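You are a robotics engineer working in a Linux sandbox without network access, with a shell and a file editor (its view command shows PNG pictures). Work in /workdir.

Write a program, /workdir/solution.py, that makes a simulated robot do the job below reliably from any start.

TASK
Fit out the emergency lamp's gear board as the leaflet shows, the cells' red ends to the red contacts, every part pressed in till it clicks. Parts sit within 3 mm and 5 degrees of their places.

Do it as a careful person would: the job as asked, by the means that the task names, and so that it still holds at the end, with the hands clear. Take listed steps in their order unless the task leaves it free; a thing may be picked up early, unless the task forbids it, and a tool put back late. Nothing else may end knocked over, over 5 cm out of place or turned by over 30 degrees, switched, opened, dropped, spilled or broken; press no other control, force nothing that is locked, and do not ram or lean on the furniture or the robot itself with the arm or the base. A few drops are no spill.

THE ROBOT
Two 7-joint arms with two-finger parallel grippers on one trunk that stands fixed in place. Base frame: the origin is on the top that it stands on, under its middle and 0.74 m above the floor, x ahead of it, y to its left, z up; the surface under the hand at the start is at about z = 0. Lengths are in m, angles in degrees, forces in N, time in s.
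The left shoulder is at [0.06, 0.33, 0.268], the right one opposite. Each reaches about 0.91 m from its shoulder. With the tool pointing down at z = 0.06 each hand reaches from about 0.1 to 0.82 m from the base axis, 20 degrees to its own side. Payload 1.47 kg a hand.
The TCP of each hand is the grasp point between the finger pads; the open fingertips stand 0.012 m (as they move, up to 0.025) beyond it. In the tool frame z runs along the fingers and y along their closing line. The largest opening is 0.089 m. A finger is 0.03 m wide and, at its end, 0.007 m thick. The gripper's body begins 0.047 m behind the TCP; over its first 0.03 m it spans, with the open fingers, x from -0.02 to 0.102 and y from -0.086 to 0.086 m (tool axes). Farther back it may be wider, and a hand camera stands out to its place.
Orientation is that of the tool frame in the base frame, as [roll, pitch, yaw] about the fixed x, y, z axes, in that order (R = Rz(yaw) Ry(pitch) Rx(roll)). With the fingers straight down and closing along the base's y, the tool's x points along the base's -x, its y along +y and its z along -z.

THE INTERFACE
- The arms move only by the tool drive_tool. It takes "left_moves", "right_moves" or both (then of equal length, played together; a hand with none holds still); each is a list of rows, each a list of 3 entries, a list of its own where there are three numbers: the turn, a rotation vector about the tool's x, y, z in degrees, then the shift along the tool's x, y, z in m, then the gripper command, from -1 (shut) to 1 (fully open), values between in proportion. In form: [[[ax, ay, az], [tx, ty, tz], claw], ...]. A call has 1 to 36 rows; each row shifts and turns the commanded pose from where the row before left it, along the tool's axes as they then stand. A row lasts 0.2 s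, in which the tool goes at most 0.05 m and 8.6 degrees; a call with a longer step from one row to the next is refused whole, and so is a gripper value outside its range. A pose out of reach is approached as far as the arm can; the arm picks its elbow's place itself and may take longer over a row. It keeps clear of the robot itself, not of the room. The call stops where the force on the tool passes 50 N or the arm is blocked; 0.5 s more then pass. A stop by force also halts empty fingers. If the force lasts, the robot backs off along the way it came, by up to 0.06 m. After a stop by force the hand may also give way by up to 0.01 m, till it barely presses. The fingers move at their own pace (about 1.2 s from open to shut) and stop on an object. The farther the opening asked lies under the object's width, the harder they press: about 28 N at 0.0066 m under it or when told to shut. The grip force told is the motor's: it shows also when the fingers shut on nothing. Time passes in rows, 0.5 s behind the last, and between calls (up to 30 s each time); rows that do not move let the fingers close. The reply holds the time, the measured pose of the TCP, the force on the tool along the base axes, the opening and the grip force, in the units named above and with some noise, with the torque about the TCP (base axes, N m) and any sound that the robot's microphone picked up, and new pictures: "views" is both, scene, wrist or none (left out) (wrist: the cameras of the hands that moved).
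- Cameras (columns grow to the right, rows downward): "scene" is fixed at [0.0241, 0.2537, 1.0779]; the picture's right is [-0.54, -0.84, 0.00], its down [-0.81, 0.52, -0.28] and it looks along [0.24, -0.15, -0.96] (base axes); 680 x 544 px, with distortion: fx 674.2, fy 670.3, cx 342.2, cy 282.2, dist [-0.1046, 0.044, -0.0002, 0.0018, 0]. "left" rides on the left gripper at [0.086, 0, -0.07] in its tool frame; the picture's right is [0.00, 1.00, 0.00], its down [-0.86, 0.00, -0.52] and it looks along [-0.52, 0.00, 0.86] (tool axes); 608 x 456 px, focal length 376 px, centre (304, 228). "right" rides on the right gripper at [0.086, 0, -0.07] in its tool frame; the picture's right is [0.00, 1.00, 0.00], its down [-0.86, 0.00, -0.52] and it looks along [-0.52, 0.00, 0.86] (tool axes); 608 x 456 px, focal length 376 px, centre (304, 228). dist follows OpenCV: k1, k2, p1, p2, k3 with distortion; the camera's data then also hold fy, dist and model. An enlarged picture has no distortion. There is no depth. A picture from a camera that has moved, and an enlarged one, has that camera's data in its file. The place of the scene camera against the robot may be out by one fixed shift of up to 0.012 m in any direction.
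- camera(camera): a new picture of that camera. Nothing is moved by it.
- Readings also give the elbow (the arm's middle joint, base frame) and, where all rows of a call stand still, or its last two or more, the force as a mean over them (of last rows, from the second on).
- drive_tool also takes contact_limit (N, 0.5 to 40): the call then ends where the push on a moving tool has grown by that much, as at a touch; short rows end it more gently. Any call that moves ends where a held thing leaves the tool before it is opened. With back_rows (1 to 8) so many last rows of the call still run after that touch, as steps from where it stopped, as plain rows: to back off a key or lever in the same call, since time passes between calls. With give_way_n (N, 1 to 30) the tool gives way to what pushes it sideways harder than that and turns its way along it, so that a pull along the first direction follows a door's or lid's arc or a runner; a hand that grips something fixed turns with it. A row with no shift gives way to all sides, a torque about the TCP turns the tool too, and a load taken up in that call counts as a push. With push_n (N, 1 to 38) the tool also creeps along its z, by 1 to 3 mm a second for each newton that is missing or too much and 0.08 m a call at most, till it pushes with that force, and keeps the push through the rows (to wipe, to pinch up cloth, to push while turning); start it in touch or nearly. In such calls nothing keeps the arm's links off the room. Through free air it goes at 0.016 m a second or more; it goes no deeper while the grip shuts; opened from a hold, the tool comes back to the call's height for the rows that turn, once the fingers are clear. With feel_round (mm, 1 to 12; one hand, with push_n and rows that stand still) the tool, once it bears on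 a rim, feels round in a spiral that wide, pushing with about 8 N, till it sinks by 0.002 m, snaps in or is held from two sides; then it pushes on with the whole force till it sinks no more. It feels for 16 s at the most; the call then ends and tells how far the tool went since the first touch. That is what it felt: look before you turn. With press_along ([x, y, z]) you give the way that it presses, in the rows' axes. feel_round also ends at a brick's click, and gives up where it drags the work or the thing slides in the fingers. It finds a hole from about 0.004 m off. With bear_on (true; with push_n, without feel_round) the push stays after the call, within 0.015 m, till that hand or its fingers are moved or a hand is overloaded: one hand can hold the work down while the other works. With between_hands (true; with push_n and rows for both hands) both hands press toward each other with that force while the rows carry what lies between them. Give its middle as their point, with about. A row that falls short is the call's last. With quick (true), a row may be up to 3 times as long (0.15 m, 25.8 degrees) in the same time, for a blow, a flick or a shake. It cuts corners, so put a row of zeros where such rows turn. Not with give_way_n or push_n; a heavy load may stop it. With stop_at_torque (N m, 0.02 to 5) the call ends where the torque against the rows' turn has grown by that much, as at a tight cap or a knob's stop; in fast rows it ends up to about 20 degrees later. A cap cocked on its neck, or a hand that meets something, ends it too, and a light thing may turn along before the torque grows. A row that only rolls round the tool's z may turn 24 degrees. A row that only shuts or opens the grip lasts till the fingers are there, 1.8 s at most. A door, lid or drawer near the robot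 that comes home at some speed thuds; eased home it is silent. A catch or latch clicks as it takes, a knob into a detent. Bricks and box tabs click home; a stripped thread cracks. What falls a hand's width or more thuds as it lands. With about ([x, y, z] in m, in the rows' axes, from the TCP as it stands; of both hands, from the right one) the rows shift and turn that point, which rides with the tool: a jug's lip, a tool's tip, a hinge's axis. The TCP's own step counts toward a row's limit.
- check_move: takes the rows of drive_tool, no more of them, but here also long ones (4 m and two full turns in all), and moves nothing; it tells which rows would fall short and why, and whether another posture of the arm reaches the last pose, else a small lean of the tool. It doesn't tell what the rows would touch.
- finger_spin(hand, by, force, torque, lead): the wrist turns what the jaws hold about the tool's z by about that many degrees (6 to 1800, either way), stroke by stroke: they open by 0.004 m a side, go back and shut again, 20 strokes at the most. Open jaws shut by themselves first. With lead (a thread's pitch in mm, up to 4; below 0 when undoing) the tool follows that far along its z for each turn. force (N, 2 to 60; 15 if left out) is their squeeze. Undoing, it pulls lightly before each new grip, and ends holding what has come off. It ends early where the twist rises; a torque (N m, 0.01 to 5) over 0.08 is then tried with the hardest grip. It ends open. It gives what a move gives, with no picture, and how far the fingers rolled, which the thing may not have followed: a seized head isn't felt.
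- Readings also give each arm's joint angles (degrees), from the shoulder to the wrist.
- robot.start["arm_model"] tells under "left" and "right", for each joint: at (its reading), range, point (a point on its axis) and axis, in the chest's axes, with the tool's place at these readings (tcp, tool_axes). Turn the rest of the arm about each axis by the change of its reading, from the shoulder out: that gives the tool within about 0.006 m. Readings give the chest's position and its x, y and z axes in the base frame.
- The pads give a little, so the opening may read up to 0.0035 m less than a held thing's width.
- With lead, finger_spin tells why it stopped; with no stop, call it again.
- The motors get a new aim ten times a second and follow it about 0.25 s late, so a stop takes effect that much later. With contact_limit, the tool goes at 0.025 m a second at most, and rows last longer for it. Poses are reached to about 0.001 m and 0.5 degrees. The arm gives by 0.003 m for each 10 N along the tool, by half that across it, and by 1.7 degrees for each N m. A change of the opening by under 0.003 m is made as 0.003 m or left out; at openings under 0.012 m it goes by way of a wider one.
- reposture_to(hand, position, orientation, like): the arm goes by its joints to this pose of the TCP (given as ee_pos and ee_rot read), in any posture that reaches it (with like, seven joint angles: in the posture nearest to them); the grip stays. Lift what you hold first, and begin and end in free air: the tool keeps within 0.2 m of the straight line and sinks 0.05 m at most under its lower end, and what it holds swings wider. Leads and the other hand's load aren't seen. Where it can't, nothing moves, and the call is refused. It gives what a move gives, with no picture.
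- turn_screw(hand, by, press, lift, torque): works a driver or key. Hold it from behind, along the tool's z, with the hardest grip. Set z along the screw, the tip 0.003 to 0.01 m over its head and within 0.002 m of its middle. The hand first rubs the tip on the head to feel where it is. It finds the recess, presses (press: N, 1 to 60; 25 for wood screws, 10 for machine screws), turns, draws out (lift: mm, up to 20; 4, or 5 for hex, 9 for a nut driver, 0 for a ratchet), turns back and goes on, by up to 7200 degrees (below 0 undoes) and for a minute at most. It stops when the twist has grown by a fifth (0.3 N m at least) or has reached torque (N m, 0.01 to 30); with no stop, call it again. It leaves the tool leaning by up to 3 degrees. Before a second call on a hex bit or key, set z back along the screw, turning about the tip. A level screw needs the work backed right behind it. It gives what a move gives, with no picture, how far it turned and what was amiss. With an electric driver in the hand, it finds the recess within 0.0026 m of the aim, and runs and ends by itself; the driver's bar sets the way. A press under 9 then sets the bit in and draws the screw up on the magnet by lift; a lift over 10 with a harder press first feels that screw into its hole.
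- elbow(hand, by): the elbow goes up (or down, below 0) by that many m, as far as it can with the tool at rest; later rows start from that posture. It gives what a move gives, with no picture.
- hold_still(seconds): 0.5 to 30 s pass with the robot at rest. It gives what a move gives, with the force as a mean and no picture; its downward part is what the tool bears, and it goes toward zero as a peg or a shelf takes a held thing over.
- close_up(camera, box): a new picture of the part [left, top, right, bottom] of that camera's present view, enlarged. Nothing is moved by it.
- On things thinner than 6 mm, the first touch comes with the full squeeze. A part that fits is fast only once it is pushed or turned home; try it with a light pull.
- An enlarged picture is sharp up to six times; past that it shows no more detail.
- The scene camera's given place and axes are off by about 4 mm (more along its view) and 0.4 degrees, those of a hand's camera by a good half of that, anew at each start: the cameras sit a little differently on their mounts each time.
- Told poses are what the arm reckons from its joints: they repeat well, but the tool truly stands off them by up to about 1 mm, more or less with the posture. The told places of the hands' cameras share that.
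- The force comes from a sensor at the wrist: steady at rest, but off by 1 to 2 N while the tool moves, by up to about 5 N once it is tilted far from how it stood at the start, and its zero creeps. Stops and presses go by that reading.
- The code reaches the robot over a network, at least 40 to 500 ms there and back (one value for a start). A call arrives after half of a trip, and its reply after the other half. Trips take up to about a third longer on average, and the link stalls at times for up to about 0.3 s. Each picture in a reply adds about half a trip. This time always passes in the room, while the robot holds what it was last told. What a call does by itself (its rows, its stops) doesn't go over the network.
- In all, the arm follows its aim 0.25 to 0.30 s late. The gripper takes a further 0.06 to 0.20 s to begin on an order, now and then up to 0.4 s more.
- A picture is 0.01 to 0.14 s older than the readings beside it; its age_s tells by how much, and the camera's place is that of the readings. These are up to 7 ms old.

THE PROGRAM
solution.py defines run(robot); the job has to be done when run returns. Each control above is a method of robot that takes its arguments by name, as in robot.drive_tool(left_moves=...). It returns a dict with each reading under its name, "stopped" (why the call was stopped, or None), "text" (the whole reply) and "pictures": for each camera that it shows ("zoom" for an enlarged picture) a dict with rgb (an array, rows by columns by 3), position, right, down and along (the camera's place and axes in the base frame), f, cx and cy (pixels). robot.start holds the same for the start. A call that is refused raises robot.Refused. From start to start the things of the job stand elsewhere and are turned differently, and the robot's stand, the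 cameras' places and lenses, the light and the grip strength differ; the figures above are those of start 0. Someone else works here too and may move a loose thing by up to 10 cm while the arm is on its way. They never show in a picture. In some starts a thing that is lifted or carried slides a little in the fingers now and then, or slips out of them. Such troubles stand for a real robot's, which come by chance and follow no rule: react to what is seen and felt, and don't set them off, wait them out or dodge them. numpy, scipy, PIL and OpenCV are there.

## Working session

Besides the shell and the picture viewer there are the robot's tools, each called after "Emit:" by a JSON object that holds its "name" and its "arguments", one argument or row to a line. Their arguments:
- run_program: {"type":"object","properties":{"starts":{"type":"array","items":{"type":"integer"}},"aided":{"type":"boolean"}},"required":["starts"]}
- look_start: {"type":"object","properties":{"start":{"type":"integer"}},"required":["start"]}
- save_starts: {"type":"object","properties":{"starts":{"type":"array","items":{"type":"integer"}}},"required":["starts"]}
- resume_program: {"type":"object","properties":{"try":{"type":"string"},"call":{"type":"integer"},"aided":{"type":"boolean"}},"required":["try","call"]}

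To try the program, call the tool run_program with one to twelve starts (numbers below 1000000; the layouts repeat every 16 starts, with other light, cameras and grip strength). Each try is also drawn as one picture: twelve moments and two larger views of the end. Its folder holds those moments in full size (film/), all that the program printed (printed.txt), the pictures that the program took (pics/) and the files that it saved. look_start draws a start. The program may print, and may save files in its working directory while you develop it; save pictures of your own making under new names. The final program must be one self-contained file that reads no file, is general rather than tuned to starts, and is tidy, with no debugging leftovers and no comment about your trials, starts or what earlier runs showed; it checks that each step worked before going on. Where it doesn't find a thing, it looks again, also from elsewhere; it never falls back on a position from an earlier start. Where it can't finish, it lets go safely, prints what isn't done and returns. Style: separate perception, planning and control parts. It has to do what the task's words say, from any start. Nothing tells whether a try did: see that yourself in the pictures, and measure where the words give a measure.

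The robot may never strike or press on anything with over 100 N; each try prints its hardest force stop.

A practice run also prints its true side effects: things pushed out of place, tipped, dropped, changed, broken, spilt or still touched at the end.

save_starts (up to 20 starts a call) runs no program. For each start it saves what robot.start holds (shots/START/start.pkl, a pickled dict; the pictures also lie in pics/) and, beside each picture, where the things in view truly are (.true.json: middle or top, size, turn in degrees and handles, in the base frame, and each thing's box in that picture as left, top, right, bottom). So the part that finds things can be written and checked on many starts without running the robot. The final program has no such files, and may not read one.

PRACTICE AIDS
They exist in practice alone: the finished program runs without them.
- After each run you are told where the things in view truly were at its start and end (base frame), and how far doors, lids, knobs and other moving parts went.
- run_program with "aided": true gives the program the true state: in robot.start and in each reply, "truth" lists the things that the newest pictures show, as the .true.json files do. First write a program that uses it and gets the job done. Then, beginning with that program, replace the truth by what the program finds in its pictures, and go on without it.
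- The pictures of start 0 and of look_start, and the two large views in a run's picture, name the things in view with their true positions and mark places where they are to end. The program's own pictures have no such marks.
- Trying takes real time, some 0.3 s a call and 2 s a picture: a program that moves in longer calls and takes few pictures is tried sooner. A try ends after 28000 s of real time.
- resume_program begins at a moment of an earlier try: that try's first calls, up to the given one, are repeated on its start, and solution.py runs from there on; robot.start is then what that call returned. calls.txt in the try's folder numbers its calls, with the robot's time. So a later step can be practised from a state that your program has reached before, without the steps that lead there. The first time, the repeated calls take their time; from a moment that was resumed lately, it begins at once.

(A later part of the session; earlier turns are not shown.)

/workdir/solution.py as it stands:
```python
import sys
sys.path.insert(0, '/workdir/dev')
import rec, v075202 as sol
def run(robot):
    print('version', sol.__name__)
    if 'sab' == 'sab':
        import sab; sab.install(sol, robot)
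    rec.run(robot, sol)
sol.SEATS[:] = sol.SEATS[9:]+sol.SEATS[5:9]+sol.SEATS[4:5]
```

View /workdir/pics/a.png

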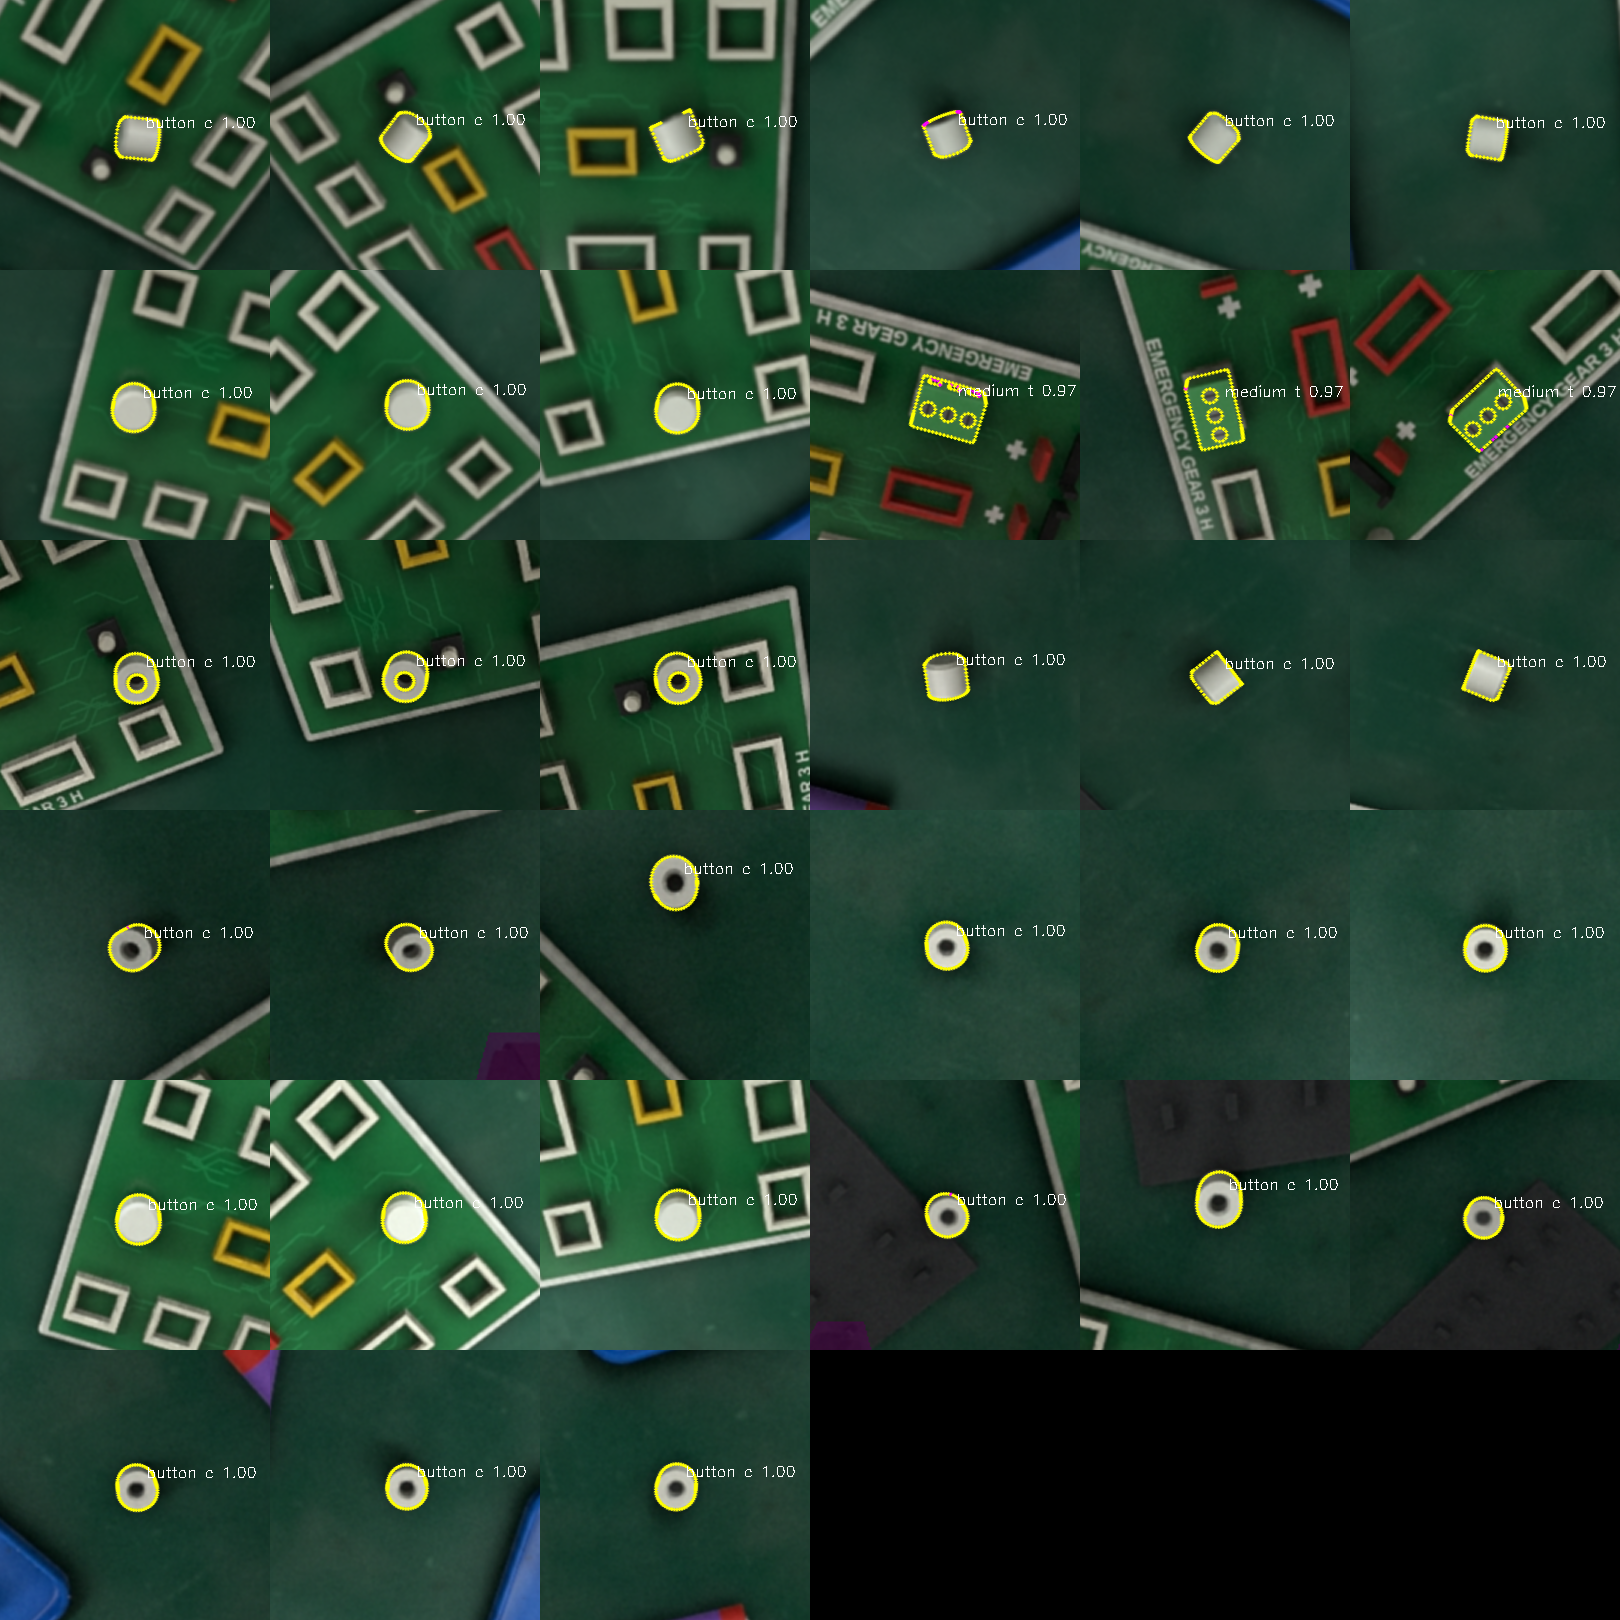

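```bash
cd /workdir && cat build.sh && wc -l src/* && ls dev data | head -120
```

```text
#!/bin/bash
# ./build.sh: dev/sol.py only; dev: recording wrapper as solution.py; final: stripped single file
cd /workdir; cat src/*.py > dev/sol.py
cat >> dev/sol.py <<'EOT'

NOTE = None
def note(*a): print("  ", len(NOTE.log) - 1 if NOTE else "", *a, file=getattr(NOTE, "__dict__", {}).get("notes"), flush=True)
def diff(a, b): return (pose_step(inverse(a) @ b) / leeway(1, 1, 1, 1)).round(1)
EOT
if [ "$1" == "final" ]; then cat src/*.py | grep -v '^ *note(' > solution.py; fi
if [ "$1" == "dev" ] || [ "$1" == "sab" ]; then
V=dev/v$(date +%H%M%S).py; cp dev/sol.py $V
cat > solution.py <<EOT
import sys
sys.path.insert(0, '/workdir/dev')
import rec, $(basename $V .py) as sol
def run(robot):
    print('version', sol.__name__)
    if '$1' == 'sab':
        import sab; sab.install(sol, robot)
    rec.run(robot, sol)
EOT
fi
   188 src/10_geometry.py
   191 src/20_product.py
   500 src/30_perception.py
   125 src/33_fallen.py
   213 src/35_bench.py
   147 src/40_robot.py
   429 src/45_planner.py
   190 src/50_control.py
   381 src/60_job.py
  2364 total
data:
board4.pkl
boardfit.pkl
case27.pkl
edge.pkl
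fall_26.0_0050.pkl
fall_26.0_0071.pkl
fall_26.0_0157.pkl
fall_26.0_0181.pkl
fall_26.0_0203.pkl
fall_26.0_0224.pkl
fall_26.0_0293.pkl
fall_26.10_0040.pkl
fall_26.10_0111.pkl
fall_26.11_0039.pkl
fall_26.13_0038.pkl
fall_26.13_0109.pkl
fall_26.13_0212.pkl
fall_26.13_0283.pkl
fall_26.13_0348.pkl
fall_26.1_0036.pkl
fall_26.6_0039.pkl
fall_26.6_0134.pkl
fall_26.6_0154.pkl
fall_26.6_0176.pkl
fall_26.6_0194.pkl
fall_26.6_0213.pkl
fall_26.6_0287.pkl
fall_26.6_0321.pkl
fall_26.6_0377.pkl
fall_26.6_0397.pkl
fall_26.6_0416.pkl
fall_26.6_0574.pkl
fall_26.6_0595.pkl
fall_26.6_0655.pkl
fall_26.8_0159.pkl
fall_26.8_0218.pkl
fall_26.8_0278.pkl
fall_27.18_0532.pkl
fall_32.15_0114.pkl
fall_32.15_0318.pkl
fall_32.21_0038.pkl
fall_32.21_0059.pkl
fall_32.21_0571.pkl
fall_32.29_0035.pkl
fall_33.33_0050.pkl
fall_33.33_0068.pkl
fall_33.33_0138.pkl
fall_33.33_0241.pkl
fall_33.33_0374.pkl
fall_33.33_0411.pkl
fall_33.39_0035.pkl
fall_33.39_0060.pkl
fall_33.39_0205.pkl
fall_33.39_0333.pkl
fall_33.39_0364.pkl
fall_33.39_0424.pkl
fall_33.39_0496.pkl
fall_33.39_0514.pkl
fall_33.39_0530.pkl
fall_33.39_0556.pkl
fall_33.39_0641.pkl
fall_33.39_0718.pkl
fall_33.39_0801.pkl
fall_33.40_0039.pkl
fall_33.40_0094.pkl
fall_33.40_0131.pkl
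fall_33.40_0214.pkl
fall_33.40_0234.pkl
fall_33.40_0320.pkl
fall_33.40_0348.pkl
fall_33.40_0430.pkl
fall_33.40_0471.pkl
fall_33.40_0576.pkl
fall_33.40_0981.pkl
fall_33.41_0043.pkl
fall_33.41_0139.pkl
fall_33.41_0168.pkl
fall_33.41_0288.pkl
fall_33.41_0433.pkl
fall_33.41_0513.pkl
fall_33.41_0695.pkl
fall_33.41_0815.pkl
fall_33.43_0062.pkl
fall_33.43_0090.pkl
fall_33.43_0181.pkl
fall_33.43_0257.pkl
fall_33.43_0329.pkl
fall_33.43_0414.pkl
fall_33.43_0450.pkl
fall_33.43_0479.pkl
fall_33.43_0558.pkl
fall_33.43_0644.pkl
fall_33.46_0048.pkl
fall_33.46_0180.pkl
fall_33.46_0256.pkl
fall_33.46_0359.pkl
fall_33.46_0441.pkl
fall_33.46_0502.pkl
fall_33.46_0621.pkl
fall_33.50_0085.pkl
fall_33.50_0158.pkl
fall_33.50_0183.pkl
fall_33.50_0202.pkl
fall_33.50_0288.pkl
fall_33.50_0308.pkl
fall_33.50_0391.pkl
fall_33.50_0424.pkl
fall_33.50_0452.pkl
fall_33.50_0511.pkl
fall_33.50_0594.pkl
fall_33.50_0670.pkl
fall_33.50_0732.pkl
fall_33.50_0759.pkl
fall_33.50_0786.pkl
fall_33.50_0863.pkl
fall_33.50_0892.pkl
fall_33.59_0069.pkl
fall_33.59_0108.pkl
fall_33.59_0137.pkl
```

```bash
cd /workdir && cat src/20_product.py src/33_fallen.py
```

```text
# =============================================================================
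# The product: the parts, the board, and the leaflet's steps
# =============================================================================

COLOURS = {
    "purple": (135, 80, 180), "red": (205, 45, 40), "orange": (230, 120, 40), "yellow": (225, 180, 35),
    "blue": (40, 85, 175), "mint": (95, 190, 110), "green": (35, 100, 50),
    "white": (200, 198, 185), "grey": (160, 160, 152), "black": (40, 40, 42),
}
# How far a drop in brightness, besides a change of tint, tells that a piece of this colour ends.
DARKENING = {"white": 0.06, "grey": 0.4, "black": -0.15}
TRAY_COLOUR = "blue"

# Measures of the product, in millimetres.
PRINT, TRAY_FLOOR, BOARD_TOP, POST_TOP = 0.05, 4.0, 11.0, 33.8
CELLS_X, CELL_ROWS, POSTS_Y, BUTTON_X = -75, (31, -31, 0), (-55, 55), 97

UPRIGHT, ON_SIDE, ON_END, UPSIDE_DOWN = np.eye(4), turn("x", np.pi / 2), turn("y", np.pi / 2), turn("x", np.pi)


class Shape:
    """A rigid thing made of convex pieces, with samples of its edges and its coloured faces."""

    def __init__(self, solids, spacing=1.5 * MM):
        self.solids = solids
        self.bodies = [solid for solid in solids if not solid.is_print]
        self.corners = np.vstack([solid.corners for solid in self.bodies])
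        self.size = np.ptp(self.corners, axis=0)
        self.radius = norm(self.corners).max()

        edges = [solid.edges(spacing) for solid in solids]
        self.edges = np.vstack(edges)
        self.edge_outward = unit(unit(self.edges[:, 2:]).sum(1))
        self.edge_owner = np.repeat(np.arange(len(solids)), [len(rows) for rows in edges])
        self.edge_colours = np.array([solid.colour for solid in solids])[self.edge_owner]
        self.edge_breadths = np.array([solid.breadth for solid in solids])[self.edge_owner]
        self.edge_print_normals = np.array([solid.print_normal for solid in solids])[self.edge_owner]
        self.edge_shades = unit([COLOURS[colour] for colour in self.edge_colours])
        self.edge_darkenings = np.array([DARKENING.get(colour, 0.0) for colour in self.edge_colours])

        # Fine print shows its colour only from close by.
        spots = [self._open_spots(solid, 2 * spacing) for solid in solids]
        owner = np.repeat(np.arange(len(solids)), [len(rows) for rows in spots])
        bold = np.array([not solid.is_print or solid.breadth > 6 * MM for solid in solids])[owner]
        self.close_spots, self.close_colours = np.vstack(spots), np.array([solid.colour for solid in solids])[owner]
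        self.spots, self.spot_colours = self.close_spots[bold], self.close_colours[bold]
        self.spot_area = (2 * spacing) ** 2

    def _open_spots(self, solid, spacing):
        """Spots of a piece that no other piece covers."""
        spots = solid.spots(spacing)
        for other in self.solids:
            if other is not solid:
                spots = spots[other.distance(spots[:, 0] + 1.1 * MM * solid.is_print * spots[:, 1]) > 0.7 * MM]
        return spots

    def distance(self, points):
        return np.min([solid.distance(points) for solid in self.bodies], 0)


@dataclass(eq=False)
class Kind:
    """A sort of part. Its frame lies in its middle, with z up as it sits on the board."""
    name: str
    shape: Shape
    seeds: tuple                     # the colours by which it is first noticed
    rests: tuple = (UPRIGHT, ON_SIDE, ON_END, UPSIDE_DOWN)  # the ways of lying in which one view can tell it
    alike: np.ndarray = field(default_factory=lambda: turn("z", circle(2)))  # turns that leave it looking the same
    round_about: int = None          # the axis of a round part
    has_top: bool = True             # or else it is the same upside down
    floor: float = 0.0               # the height of what it usually lies on
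    grip_height: float = 10 * MM     # of the fingertips over its bottom
    lead_in: float = 6 * MM          # how high over its seat it may first meet the board
    guided_from: float = 2.8 * MM    # from this height down it can only go home
    let_go_at: float = 0.0           # how high over its seat the fingers have to leave it
    is_board: bool = False


def plug_in(name, size, colour, prints, seeds, foot_colour=None, **traits):
    """A body on a narrower plug foot; the prints are given with the top at height zero."""
    length, width, height = size
    body = block(0, 0, length, width, 6 - height / 2, height / 2, colour, bevel=0.55)
    foot = block(0, 0, length - 4, width - 4, -height / 2, 6.5 - height / 2, foot_colour or colour, bevel=0.5)
    prints = [solid.moved(shift(z=height / 2 * MM)) for solid in prints]
    return Kind(name, Shape([body, foot] + prints), seeds, floor=TRAY_FLOOR * MM, **traits)


def disc(x, z, diameter, colour):
    return turned(x, 0, [(z - PRINT, diameter), (z + PRINT, diameter)], colour, facets=12)


def fuse(name, length, colour):
    ends = [block(side * (length / 2 - 5), 0, 3.1, 4.1, 0, PRINT, "grey") for side in (-1, 1)]
    return plug_in(name, (length, 14, 23), colour, ends + [block(0, 0, length - 13, 1.2, 0, PRINT, "grey")], (colour,))


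def terminal_block(name, poles):
    places = (np.arange(poles) - (poles - 1) / 2) * 7.5
    screws = [disc(x, 0, 5.4, "grey") for x in places]
    holes = [block(x, side * 8, 4, 2 * PRINT, -11.4, -6.4, "black") for x in places for side in (-1, 1)]
    return plug_in(f"{name} terminal block", (7.5 * poles + 1.5, 16, 22), "mint", screws + holes, ("mint",))


CELL = Kind("cell",
            Shape([turned(0, 0, [(-32.6, 17), (-32, 18.3), (21, 18.3)], "purple").moved(ON_END),
                   turned(0, 0, [(21, 18.3), (31, 18.3), (31.7, 16.8)], "red").moved(ON_END)]),
            ("purple", "red"), rests=(UPRIGHT,), alike=UPRIGHT[None], round_about=0, has_top=False,
            grip_height=5.5 * MM, lead_in=14 * MM, guided_from=8.5 * MM, let_go_at=5.5 * MM)
CLAMP_BAR = Kind("clamp bar",
                 Shape([block(0, 0, 128, 16, -4.5, 4.5, "orange")]
                       + [disc(x, z, 7.1, "black") for x in POSTS_Y for z in (-4.5, 4.5)], spacing=2 * MM),
                 ("orange",), rests=(UPRIGHT, ON_SIDE), has_top=False,
                 grip_height=2.5 * MM, lead_in=9.5 * MM, guided_from=5 * MM)
CHARGER = plug_in("charger module", (52, 24, 30), "black",
                  [block(x, 0, 1.8, 18.1, 0, PRINT, "grey") for x in range(-20, 21, 4)], ("grey",), rests=(UPRIGHT,))
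RELAY = plug_in("relay", (20, 17, 30), "blue", [block(0, 0, 11.2, 8.2, 0, PRINT, "grey")],
                ("grey", "blue"), foot_colour="black")
MAINS_FUSE, BATTERY_FUSE = fuse("mains fuse", 32, "red"), fuse("battery fuse", 22, "yellow")
BUTTON_CAP = Kind("button cap",
                  Shape([turned(0, 0, [(-7, 16), (5.3, 16), (6.8, 13)], "white"), disc(0, -7, 7, "black")]),
                  ("white",), rests=(UPRIGHT, ON_SIDE, UPSIDE_DOWN), alike=turn("z", circle(12)), round_about=2,
                  grip_height=2.5 * MM, lead_in=8 * MM, guided_from=4.5 * MM)
NARROW_BLOCK, MEDIUM_BLOCK, WIDE_BLOCK = terminal_block("narrow", 2), terminal_block("medium", 3), terminal_block("wide", 4)


@dataclass(eq=False)
class Seat:
    """A part's place in the board's frame, whose x runs from the cells toward the test button."""
    kind: Kind
    x: float
    y: float
    bottom: float = BOARD_TOP
    heading: float = 0.0
    socket: str = None

    @property
    def pose(self):
        height = self.bottom * MM + self.kind.shape.size[2] / 2
        return shift(self.x * MM, self.y * MM, height) @ turn("z", self.heading)


# The leaflet's steps in their order. A cell's red end is its +x end, and so it meets the red contact.
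SEATS = [Seat(CELL, CELLS_X, y, bottom=15) for y in CELL_ROWS] + [
    Seat(CLAMP_BAR, CELLS_X, 0, bottom=POST_TOP, heading=np.pi / 2),
    Seat(CHARGER, 12, 43, socket="white"),
    Seat(RELAY, 66, 43, socket="white"),
    Seat(RELAY, 102, 43, socket="white"),
    Seat(MAINS_FUSE, 0, 0, socket="red"),
    Seat(BATTERY_FUSE, 50, 0, socket="yellow"),
    Seat(BUTTON_CAP, BUTTON_X, 0, bottom=17),
    Seat(MEDIUM_BLOCK, 2, -43, socket="white"),
    Seat(WIDE_BLOCK, 51, -43, socket="white"),
    Seat(NARROW_BLOCK, 97, -43, socket="white"),
]


def board_solids():
    """The bare board: plate, circuit board, sockets, cell contacts and clips, posts, and the button."""
    solids = [block(0, 0, 244, 136, 1.2, 9.4, "white", bevel=1), block(0, 0, 236, 128, 9.4, BOARD_TOP, "green")]
    for seat in SEATS:
        if seat.socket:
            length, width = seat.kind.shape.size[:2] / MM + 3
            solids.append(block(seat.x, seat.y, length, width, BOARD_TOP, 17.1, seat.socket))
    for y in CELL_ROWS:
        solids += [block(CELLS_X + side * 35.4, y, 3.7, 12, BOARD_TOP, 29, colour)
                   for side, colour in ((1, "red"), (-1, "black"))]
        for x in (CELLS_X - 20, CELLS_X + 20):
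            solids.append(block(x, y, 5.9, 24.6, BOARD_TOP, 15.2, "black"))
            solids += [block(x, y + side * 10.9, 5.9, 2.8, 15.2, 24.2, "black") for side in (-1, 1)]
    for y in POSTS_Y:
        solids.append(turned(CELLS_X, y, [(BOARD_TOP, 11.2), (POST_TOP, 11.2)], "white", facets=16))
        solids.append(turned(CELLS_X, y, [(POST_TOP, 6.3), (41.7, 6.3), (42.9, 3.9)], "white", facets=12))
    solids.append(block(BUTTON_X, 0, 11.8, 11.8, BOARD_TOP, 16.8, "black"))
    solids.append(turned(BUTTON_X, 0, [(16.8, 6.2), (24, 6.2), (25, 4.2)], "white", facets=12))
    return solids


@lru_cache(maxsize=2)
def board_after(steps):
    """The board with the parts of so many steps on it."""
    parts = [solid.moved(seat.pose) for seat in SEATS[:steps] for solid in seat.kind.shape.solids]
    return Kind("gear board", Shape(board_solids() + parts, spacing=2.5 * MM), ("yellow",), rests=(UPRIGHT,),
                is_board=True)


# The leaflet leans back on its prop; its frame lies at the middle of its front edge.
LEAFLET_HALF_WIDTH, LEAFLET_SLOPE = 0.21, unit([0.13, 0, 0.265])
LEAFLET = Solid([[x, side * LEAFLET_HALF_WIDTH, z]
                 for x, z in ((0, 0), (0.193, 0), (0.193, 0.265), (0.13, 0.265)) for side in (-1, 1)])


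# =============================================================================
# Perception: a fallen part, which may lie anyhow
# =============================================================================

QUARTER_TURNS = np.array([make_pose(rotation, (0, 0, 0)) for rotation in Rotation.create_group("O")])


class Evidence:
    """What a view says for and against a part's colours, once the known things are accounted for."""

    def __init__(self, view, kind, others):
        self.view, self.heights = view, np.zeros(view.free.shape)
        painted = np.full(view.free.shape, "", "U6")
        for other in others:
            into = inverse(other.pose)
            for solid in other.kind.shape.solids:
                rows, columns = np.nonzero(view.outline([solid], other.pose, 0))
                ends = apply(into, view.on_level(np.c_[columns, rows], 0.0))
                heights = view.eye[2] * (1 - solid.entry(apply(into, view.eye), ends))
                nearer = heights > self.heights[rows, columns]
                self.heights[rows[nearer], columns[nearer]] = heights[nearer]
                painted[rows[nearer], columns[nearer]] = solid.colour

        self.votes = {colour: self._votes(colour, painted) for colour in sorted(set(kind.shape.close_colours))}

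    def _votes(self, colour, painted):
        """For each pixel: up to 1 where the colour shows and nothing known accounts for it, and -1 where it doesn't show."""
        masks = self.view.masks
        if colour == "black":
            body = masks["black"] & ~masks["white"]
            patches = [(body & ~masks["grey"], 0.3), (body & masks["grey"], 1.0)]  # what is only dark may be a shadow
        elif colour == "grey":
            patches = [(ndimage.binary_dilation(masks["white"], iterations=2), np.where(painted == "white", 0.5, 1.0))]
        else:
            patches = [(masks[colour], 1.0)]
        unknown = ~ndimage.binary_dilation(np.isin(painted, ("white", "grey") if colour == "white" else colour), iterations=3)
        votes = np.full(painted.shape, -1.0)
        for shown, weight in patches:
            new = shown & unknown & self.view.free
            votes = np.where(shown, weight * (new & ~large_patches(new, 15000)), votes)
        return votes * self.view.free

    def support(self, kind, poses):
        """For each pose, the share of the part's outline that has its colours, less the share that has others."""
        every = max(len(kind.shape.close_spots) // 200, 1)
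        spots, colours = kind.shape.close_spots[::every], kind.shape.close_colours[::every]
        points = apply(poses, spots[:, 0])
        pixels = self.view.project(points)
        unhidden = points[..., 2] > self.view.read(self.heights, pixels) - 1 * MM
        areas = facing_areas(self.view, spots, poses) * unhidden / (len(spots) / 4)
        return sum((areas[:, colours == colour] * self.view.read(votes, pixels[:, colours == colour])).sum(1)
                   for colour, votes in self.votes.items())


class FallenSearch:
    """Seeks a part near where it was lost, in views from several sides: first by its colours, then by its edges."""

    def __init__(self, views, lost, others):
        self.views, self.lost, self.kind, self.others = views, lost, lost.kind, others
        self.board = next(other for other in others if other.kind.is_board)
        self.evidence = [Evidence(view, lost.kind, others) for view in views]
        self.random = np.random.default_rng(0)

    def best(self):
        """The part, or None."""
        rough, _ = self._climbed(self._first_guesses(), [5] * 3)
        rough, _ = self._climbed(rough[:8], [4, 3, 3, 2, 2])
        poses, scores = self._climbed(np.r_[rough[0] @ QUARTER_TURNS, rough[1:3]], [3, 3, 2, 2, 1])
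        seats = [raised(self.board.pose @ seat.pose, 1 * MM) for seat in SEATS if seat.kind is self.kind]
        best = self._sharpest([*poses[scores > scores[0] - 0.2][:14], *seats])
        tips = [best.pose @ turn(axis, angle * DEG) for axis in "xyz" for angle in (-18, 18)]
        best = self._sharpest([best.pose, squared(best.pose), *tips])
        if best.pose[2, 2] < 0 and not self.kind.has_top:
            best.pose = best.pose @ UPSIDE_DOWN
        note("fallen", scores[0].round(2), round(best.trust, 2), round(self._support(best.pose[None])[0], 2))
        return best if best.trust > 0.5 and self._support(best.pose[None])[0] > 0.05 else None

    def _support(self, poses):
        corners = apply(poses, self.kind.shape.solids[0].corners)
        over_board = self.board.kind.shape.solids[0].distance(apply(inverse(self.board.pose), corners) * [1, 1, 0] + [0, 0, 5 * MM]) < 0
        sunk = np.maximum((over_board * BOARD_TOP * MM - corners[..., 2]).max(-1) - 1 * MM, 0)
        far = np.maximum(norm((place_of(poses) - self.lost.place)[:, :2]) - 0.06, 0)
        return np.mean([each.support(self.kind, poses) for each in self.evidence], 0) - 30 * sunk - 2 * far

    def _first_guesses(self):
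        """Poses straight under where it was lost, and the best of many that put a colour of it on a patch."""
        shape = self.kind.shape
        guesses = list(raised(self.lost.pose, np.array([0.015, 0.028, 0.04]) - self.lost.place[2]))
        for each in self.evidence:
            for colour, votes in each.votes.items():
                patches = [(centre, area) for centre, area in blobs(votes > 0.4)
                           if norm((each.view.on_level(centre, 0.02) - self.lost.place)[:2]) < 0.14]
                for centre, _ in sorted(patches, key=lambda patch: -patch[1])[:3]:
                    poses = shift(*each.view.on_level(np.tile(centre, (400, 1)), self.random.uniform(0.005, 0.055, 400)).T)
                    poses[:, :3, :3] = Rotation.random(400, random_state=self.random).as_matrix()
                    poses = poses @ shift(*-shape.close_spots[shape.close_colours == colour, 0].mean(0))
                    guesses += list(poses[np.argsort(-self._support(poses))[:2]])
        return np.array(guesses)

    def _climbed(self, poses, spreads):
        """The poses, each improved by random steps of up to so many millimetres, with their support; the best first."""
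        size = self.kind.shape.size
        levers = np.maximum(np.sqrt(size @ size - size ** 2) / 3, 8 * MM)
        for spread in spreads:
            steps = self.random.normal(size=(len(poses), 30, 6)) * self.random.uniform(0, spread * MM, (len(poses), 30, 1))
            steps[:, 0] = 0
            nudges = shift(*np.moveaxis(steps[..., :3], -1, 0))
            nudges[..., :3, :3] = Rotation.from_rotvec(steps[..., 3:].reshape(-1, 3) / levers).as_matrix().reshape(-1, 30, 3, 3)
            trials = poses[:, None] @ nudges
            scores = self._support(trials.reshape(-1, 4, 4)).reshape(len(poses), -1)
            poses = trials[np.arange(len(poses)), scores.argmax(1)]
        order = np.argsort(-scores.max(1))
        return poses[order], scores.max(1)[order]

    def _sharpest(self, poses):
        """Of the parts fitted from these poses, the one that the views bear out best; upright wins a tie."""
        rivals = []
        for pose in poses:
            seen = fit(self.views, Thing(self.kind, pose), leeway(3, 3, 8, 8), 2.5 * MM, self.others)
            trusts = sorted(agreement(view, seen, self.others) for view in self.views)
            merit = np.mean(trusts) + 0.5 * self._support(seen.pose[None])[0] + 0.02 * seen.pose[2, 2]
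            rivals.append((merit, replace(seen, trust=np.mean(trusts[-2:]))))
        return max(rivals, key=lambda rival: rival[0])[1]
```

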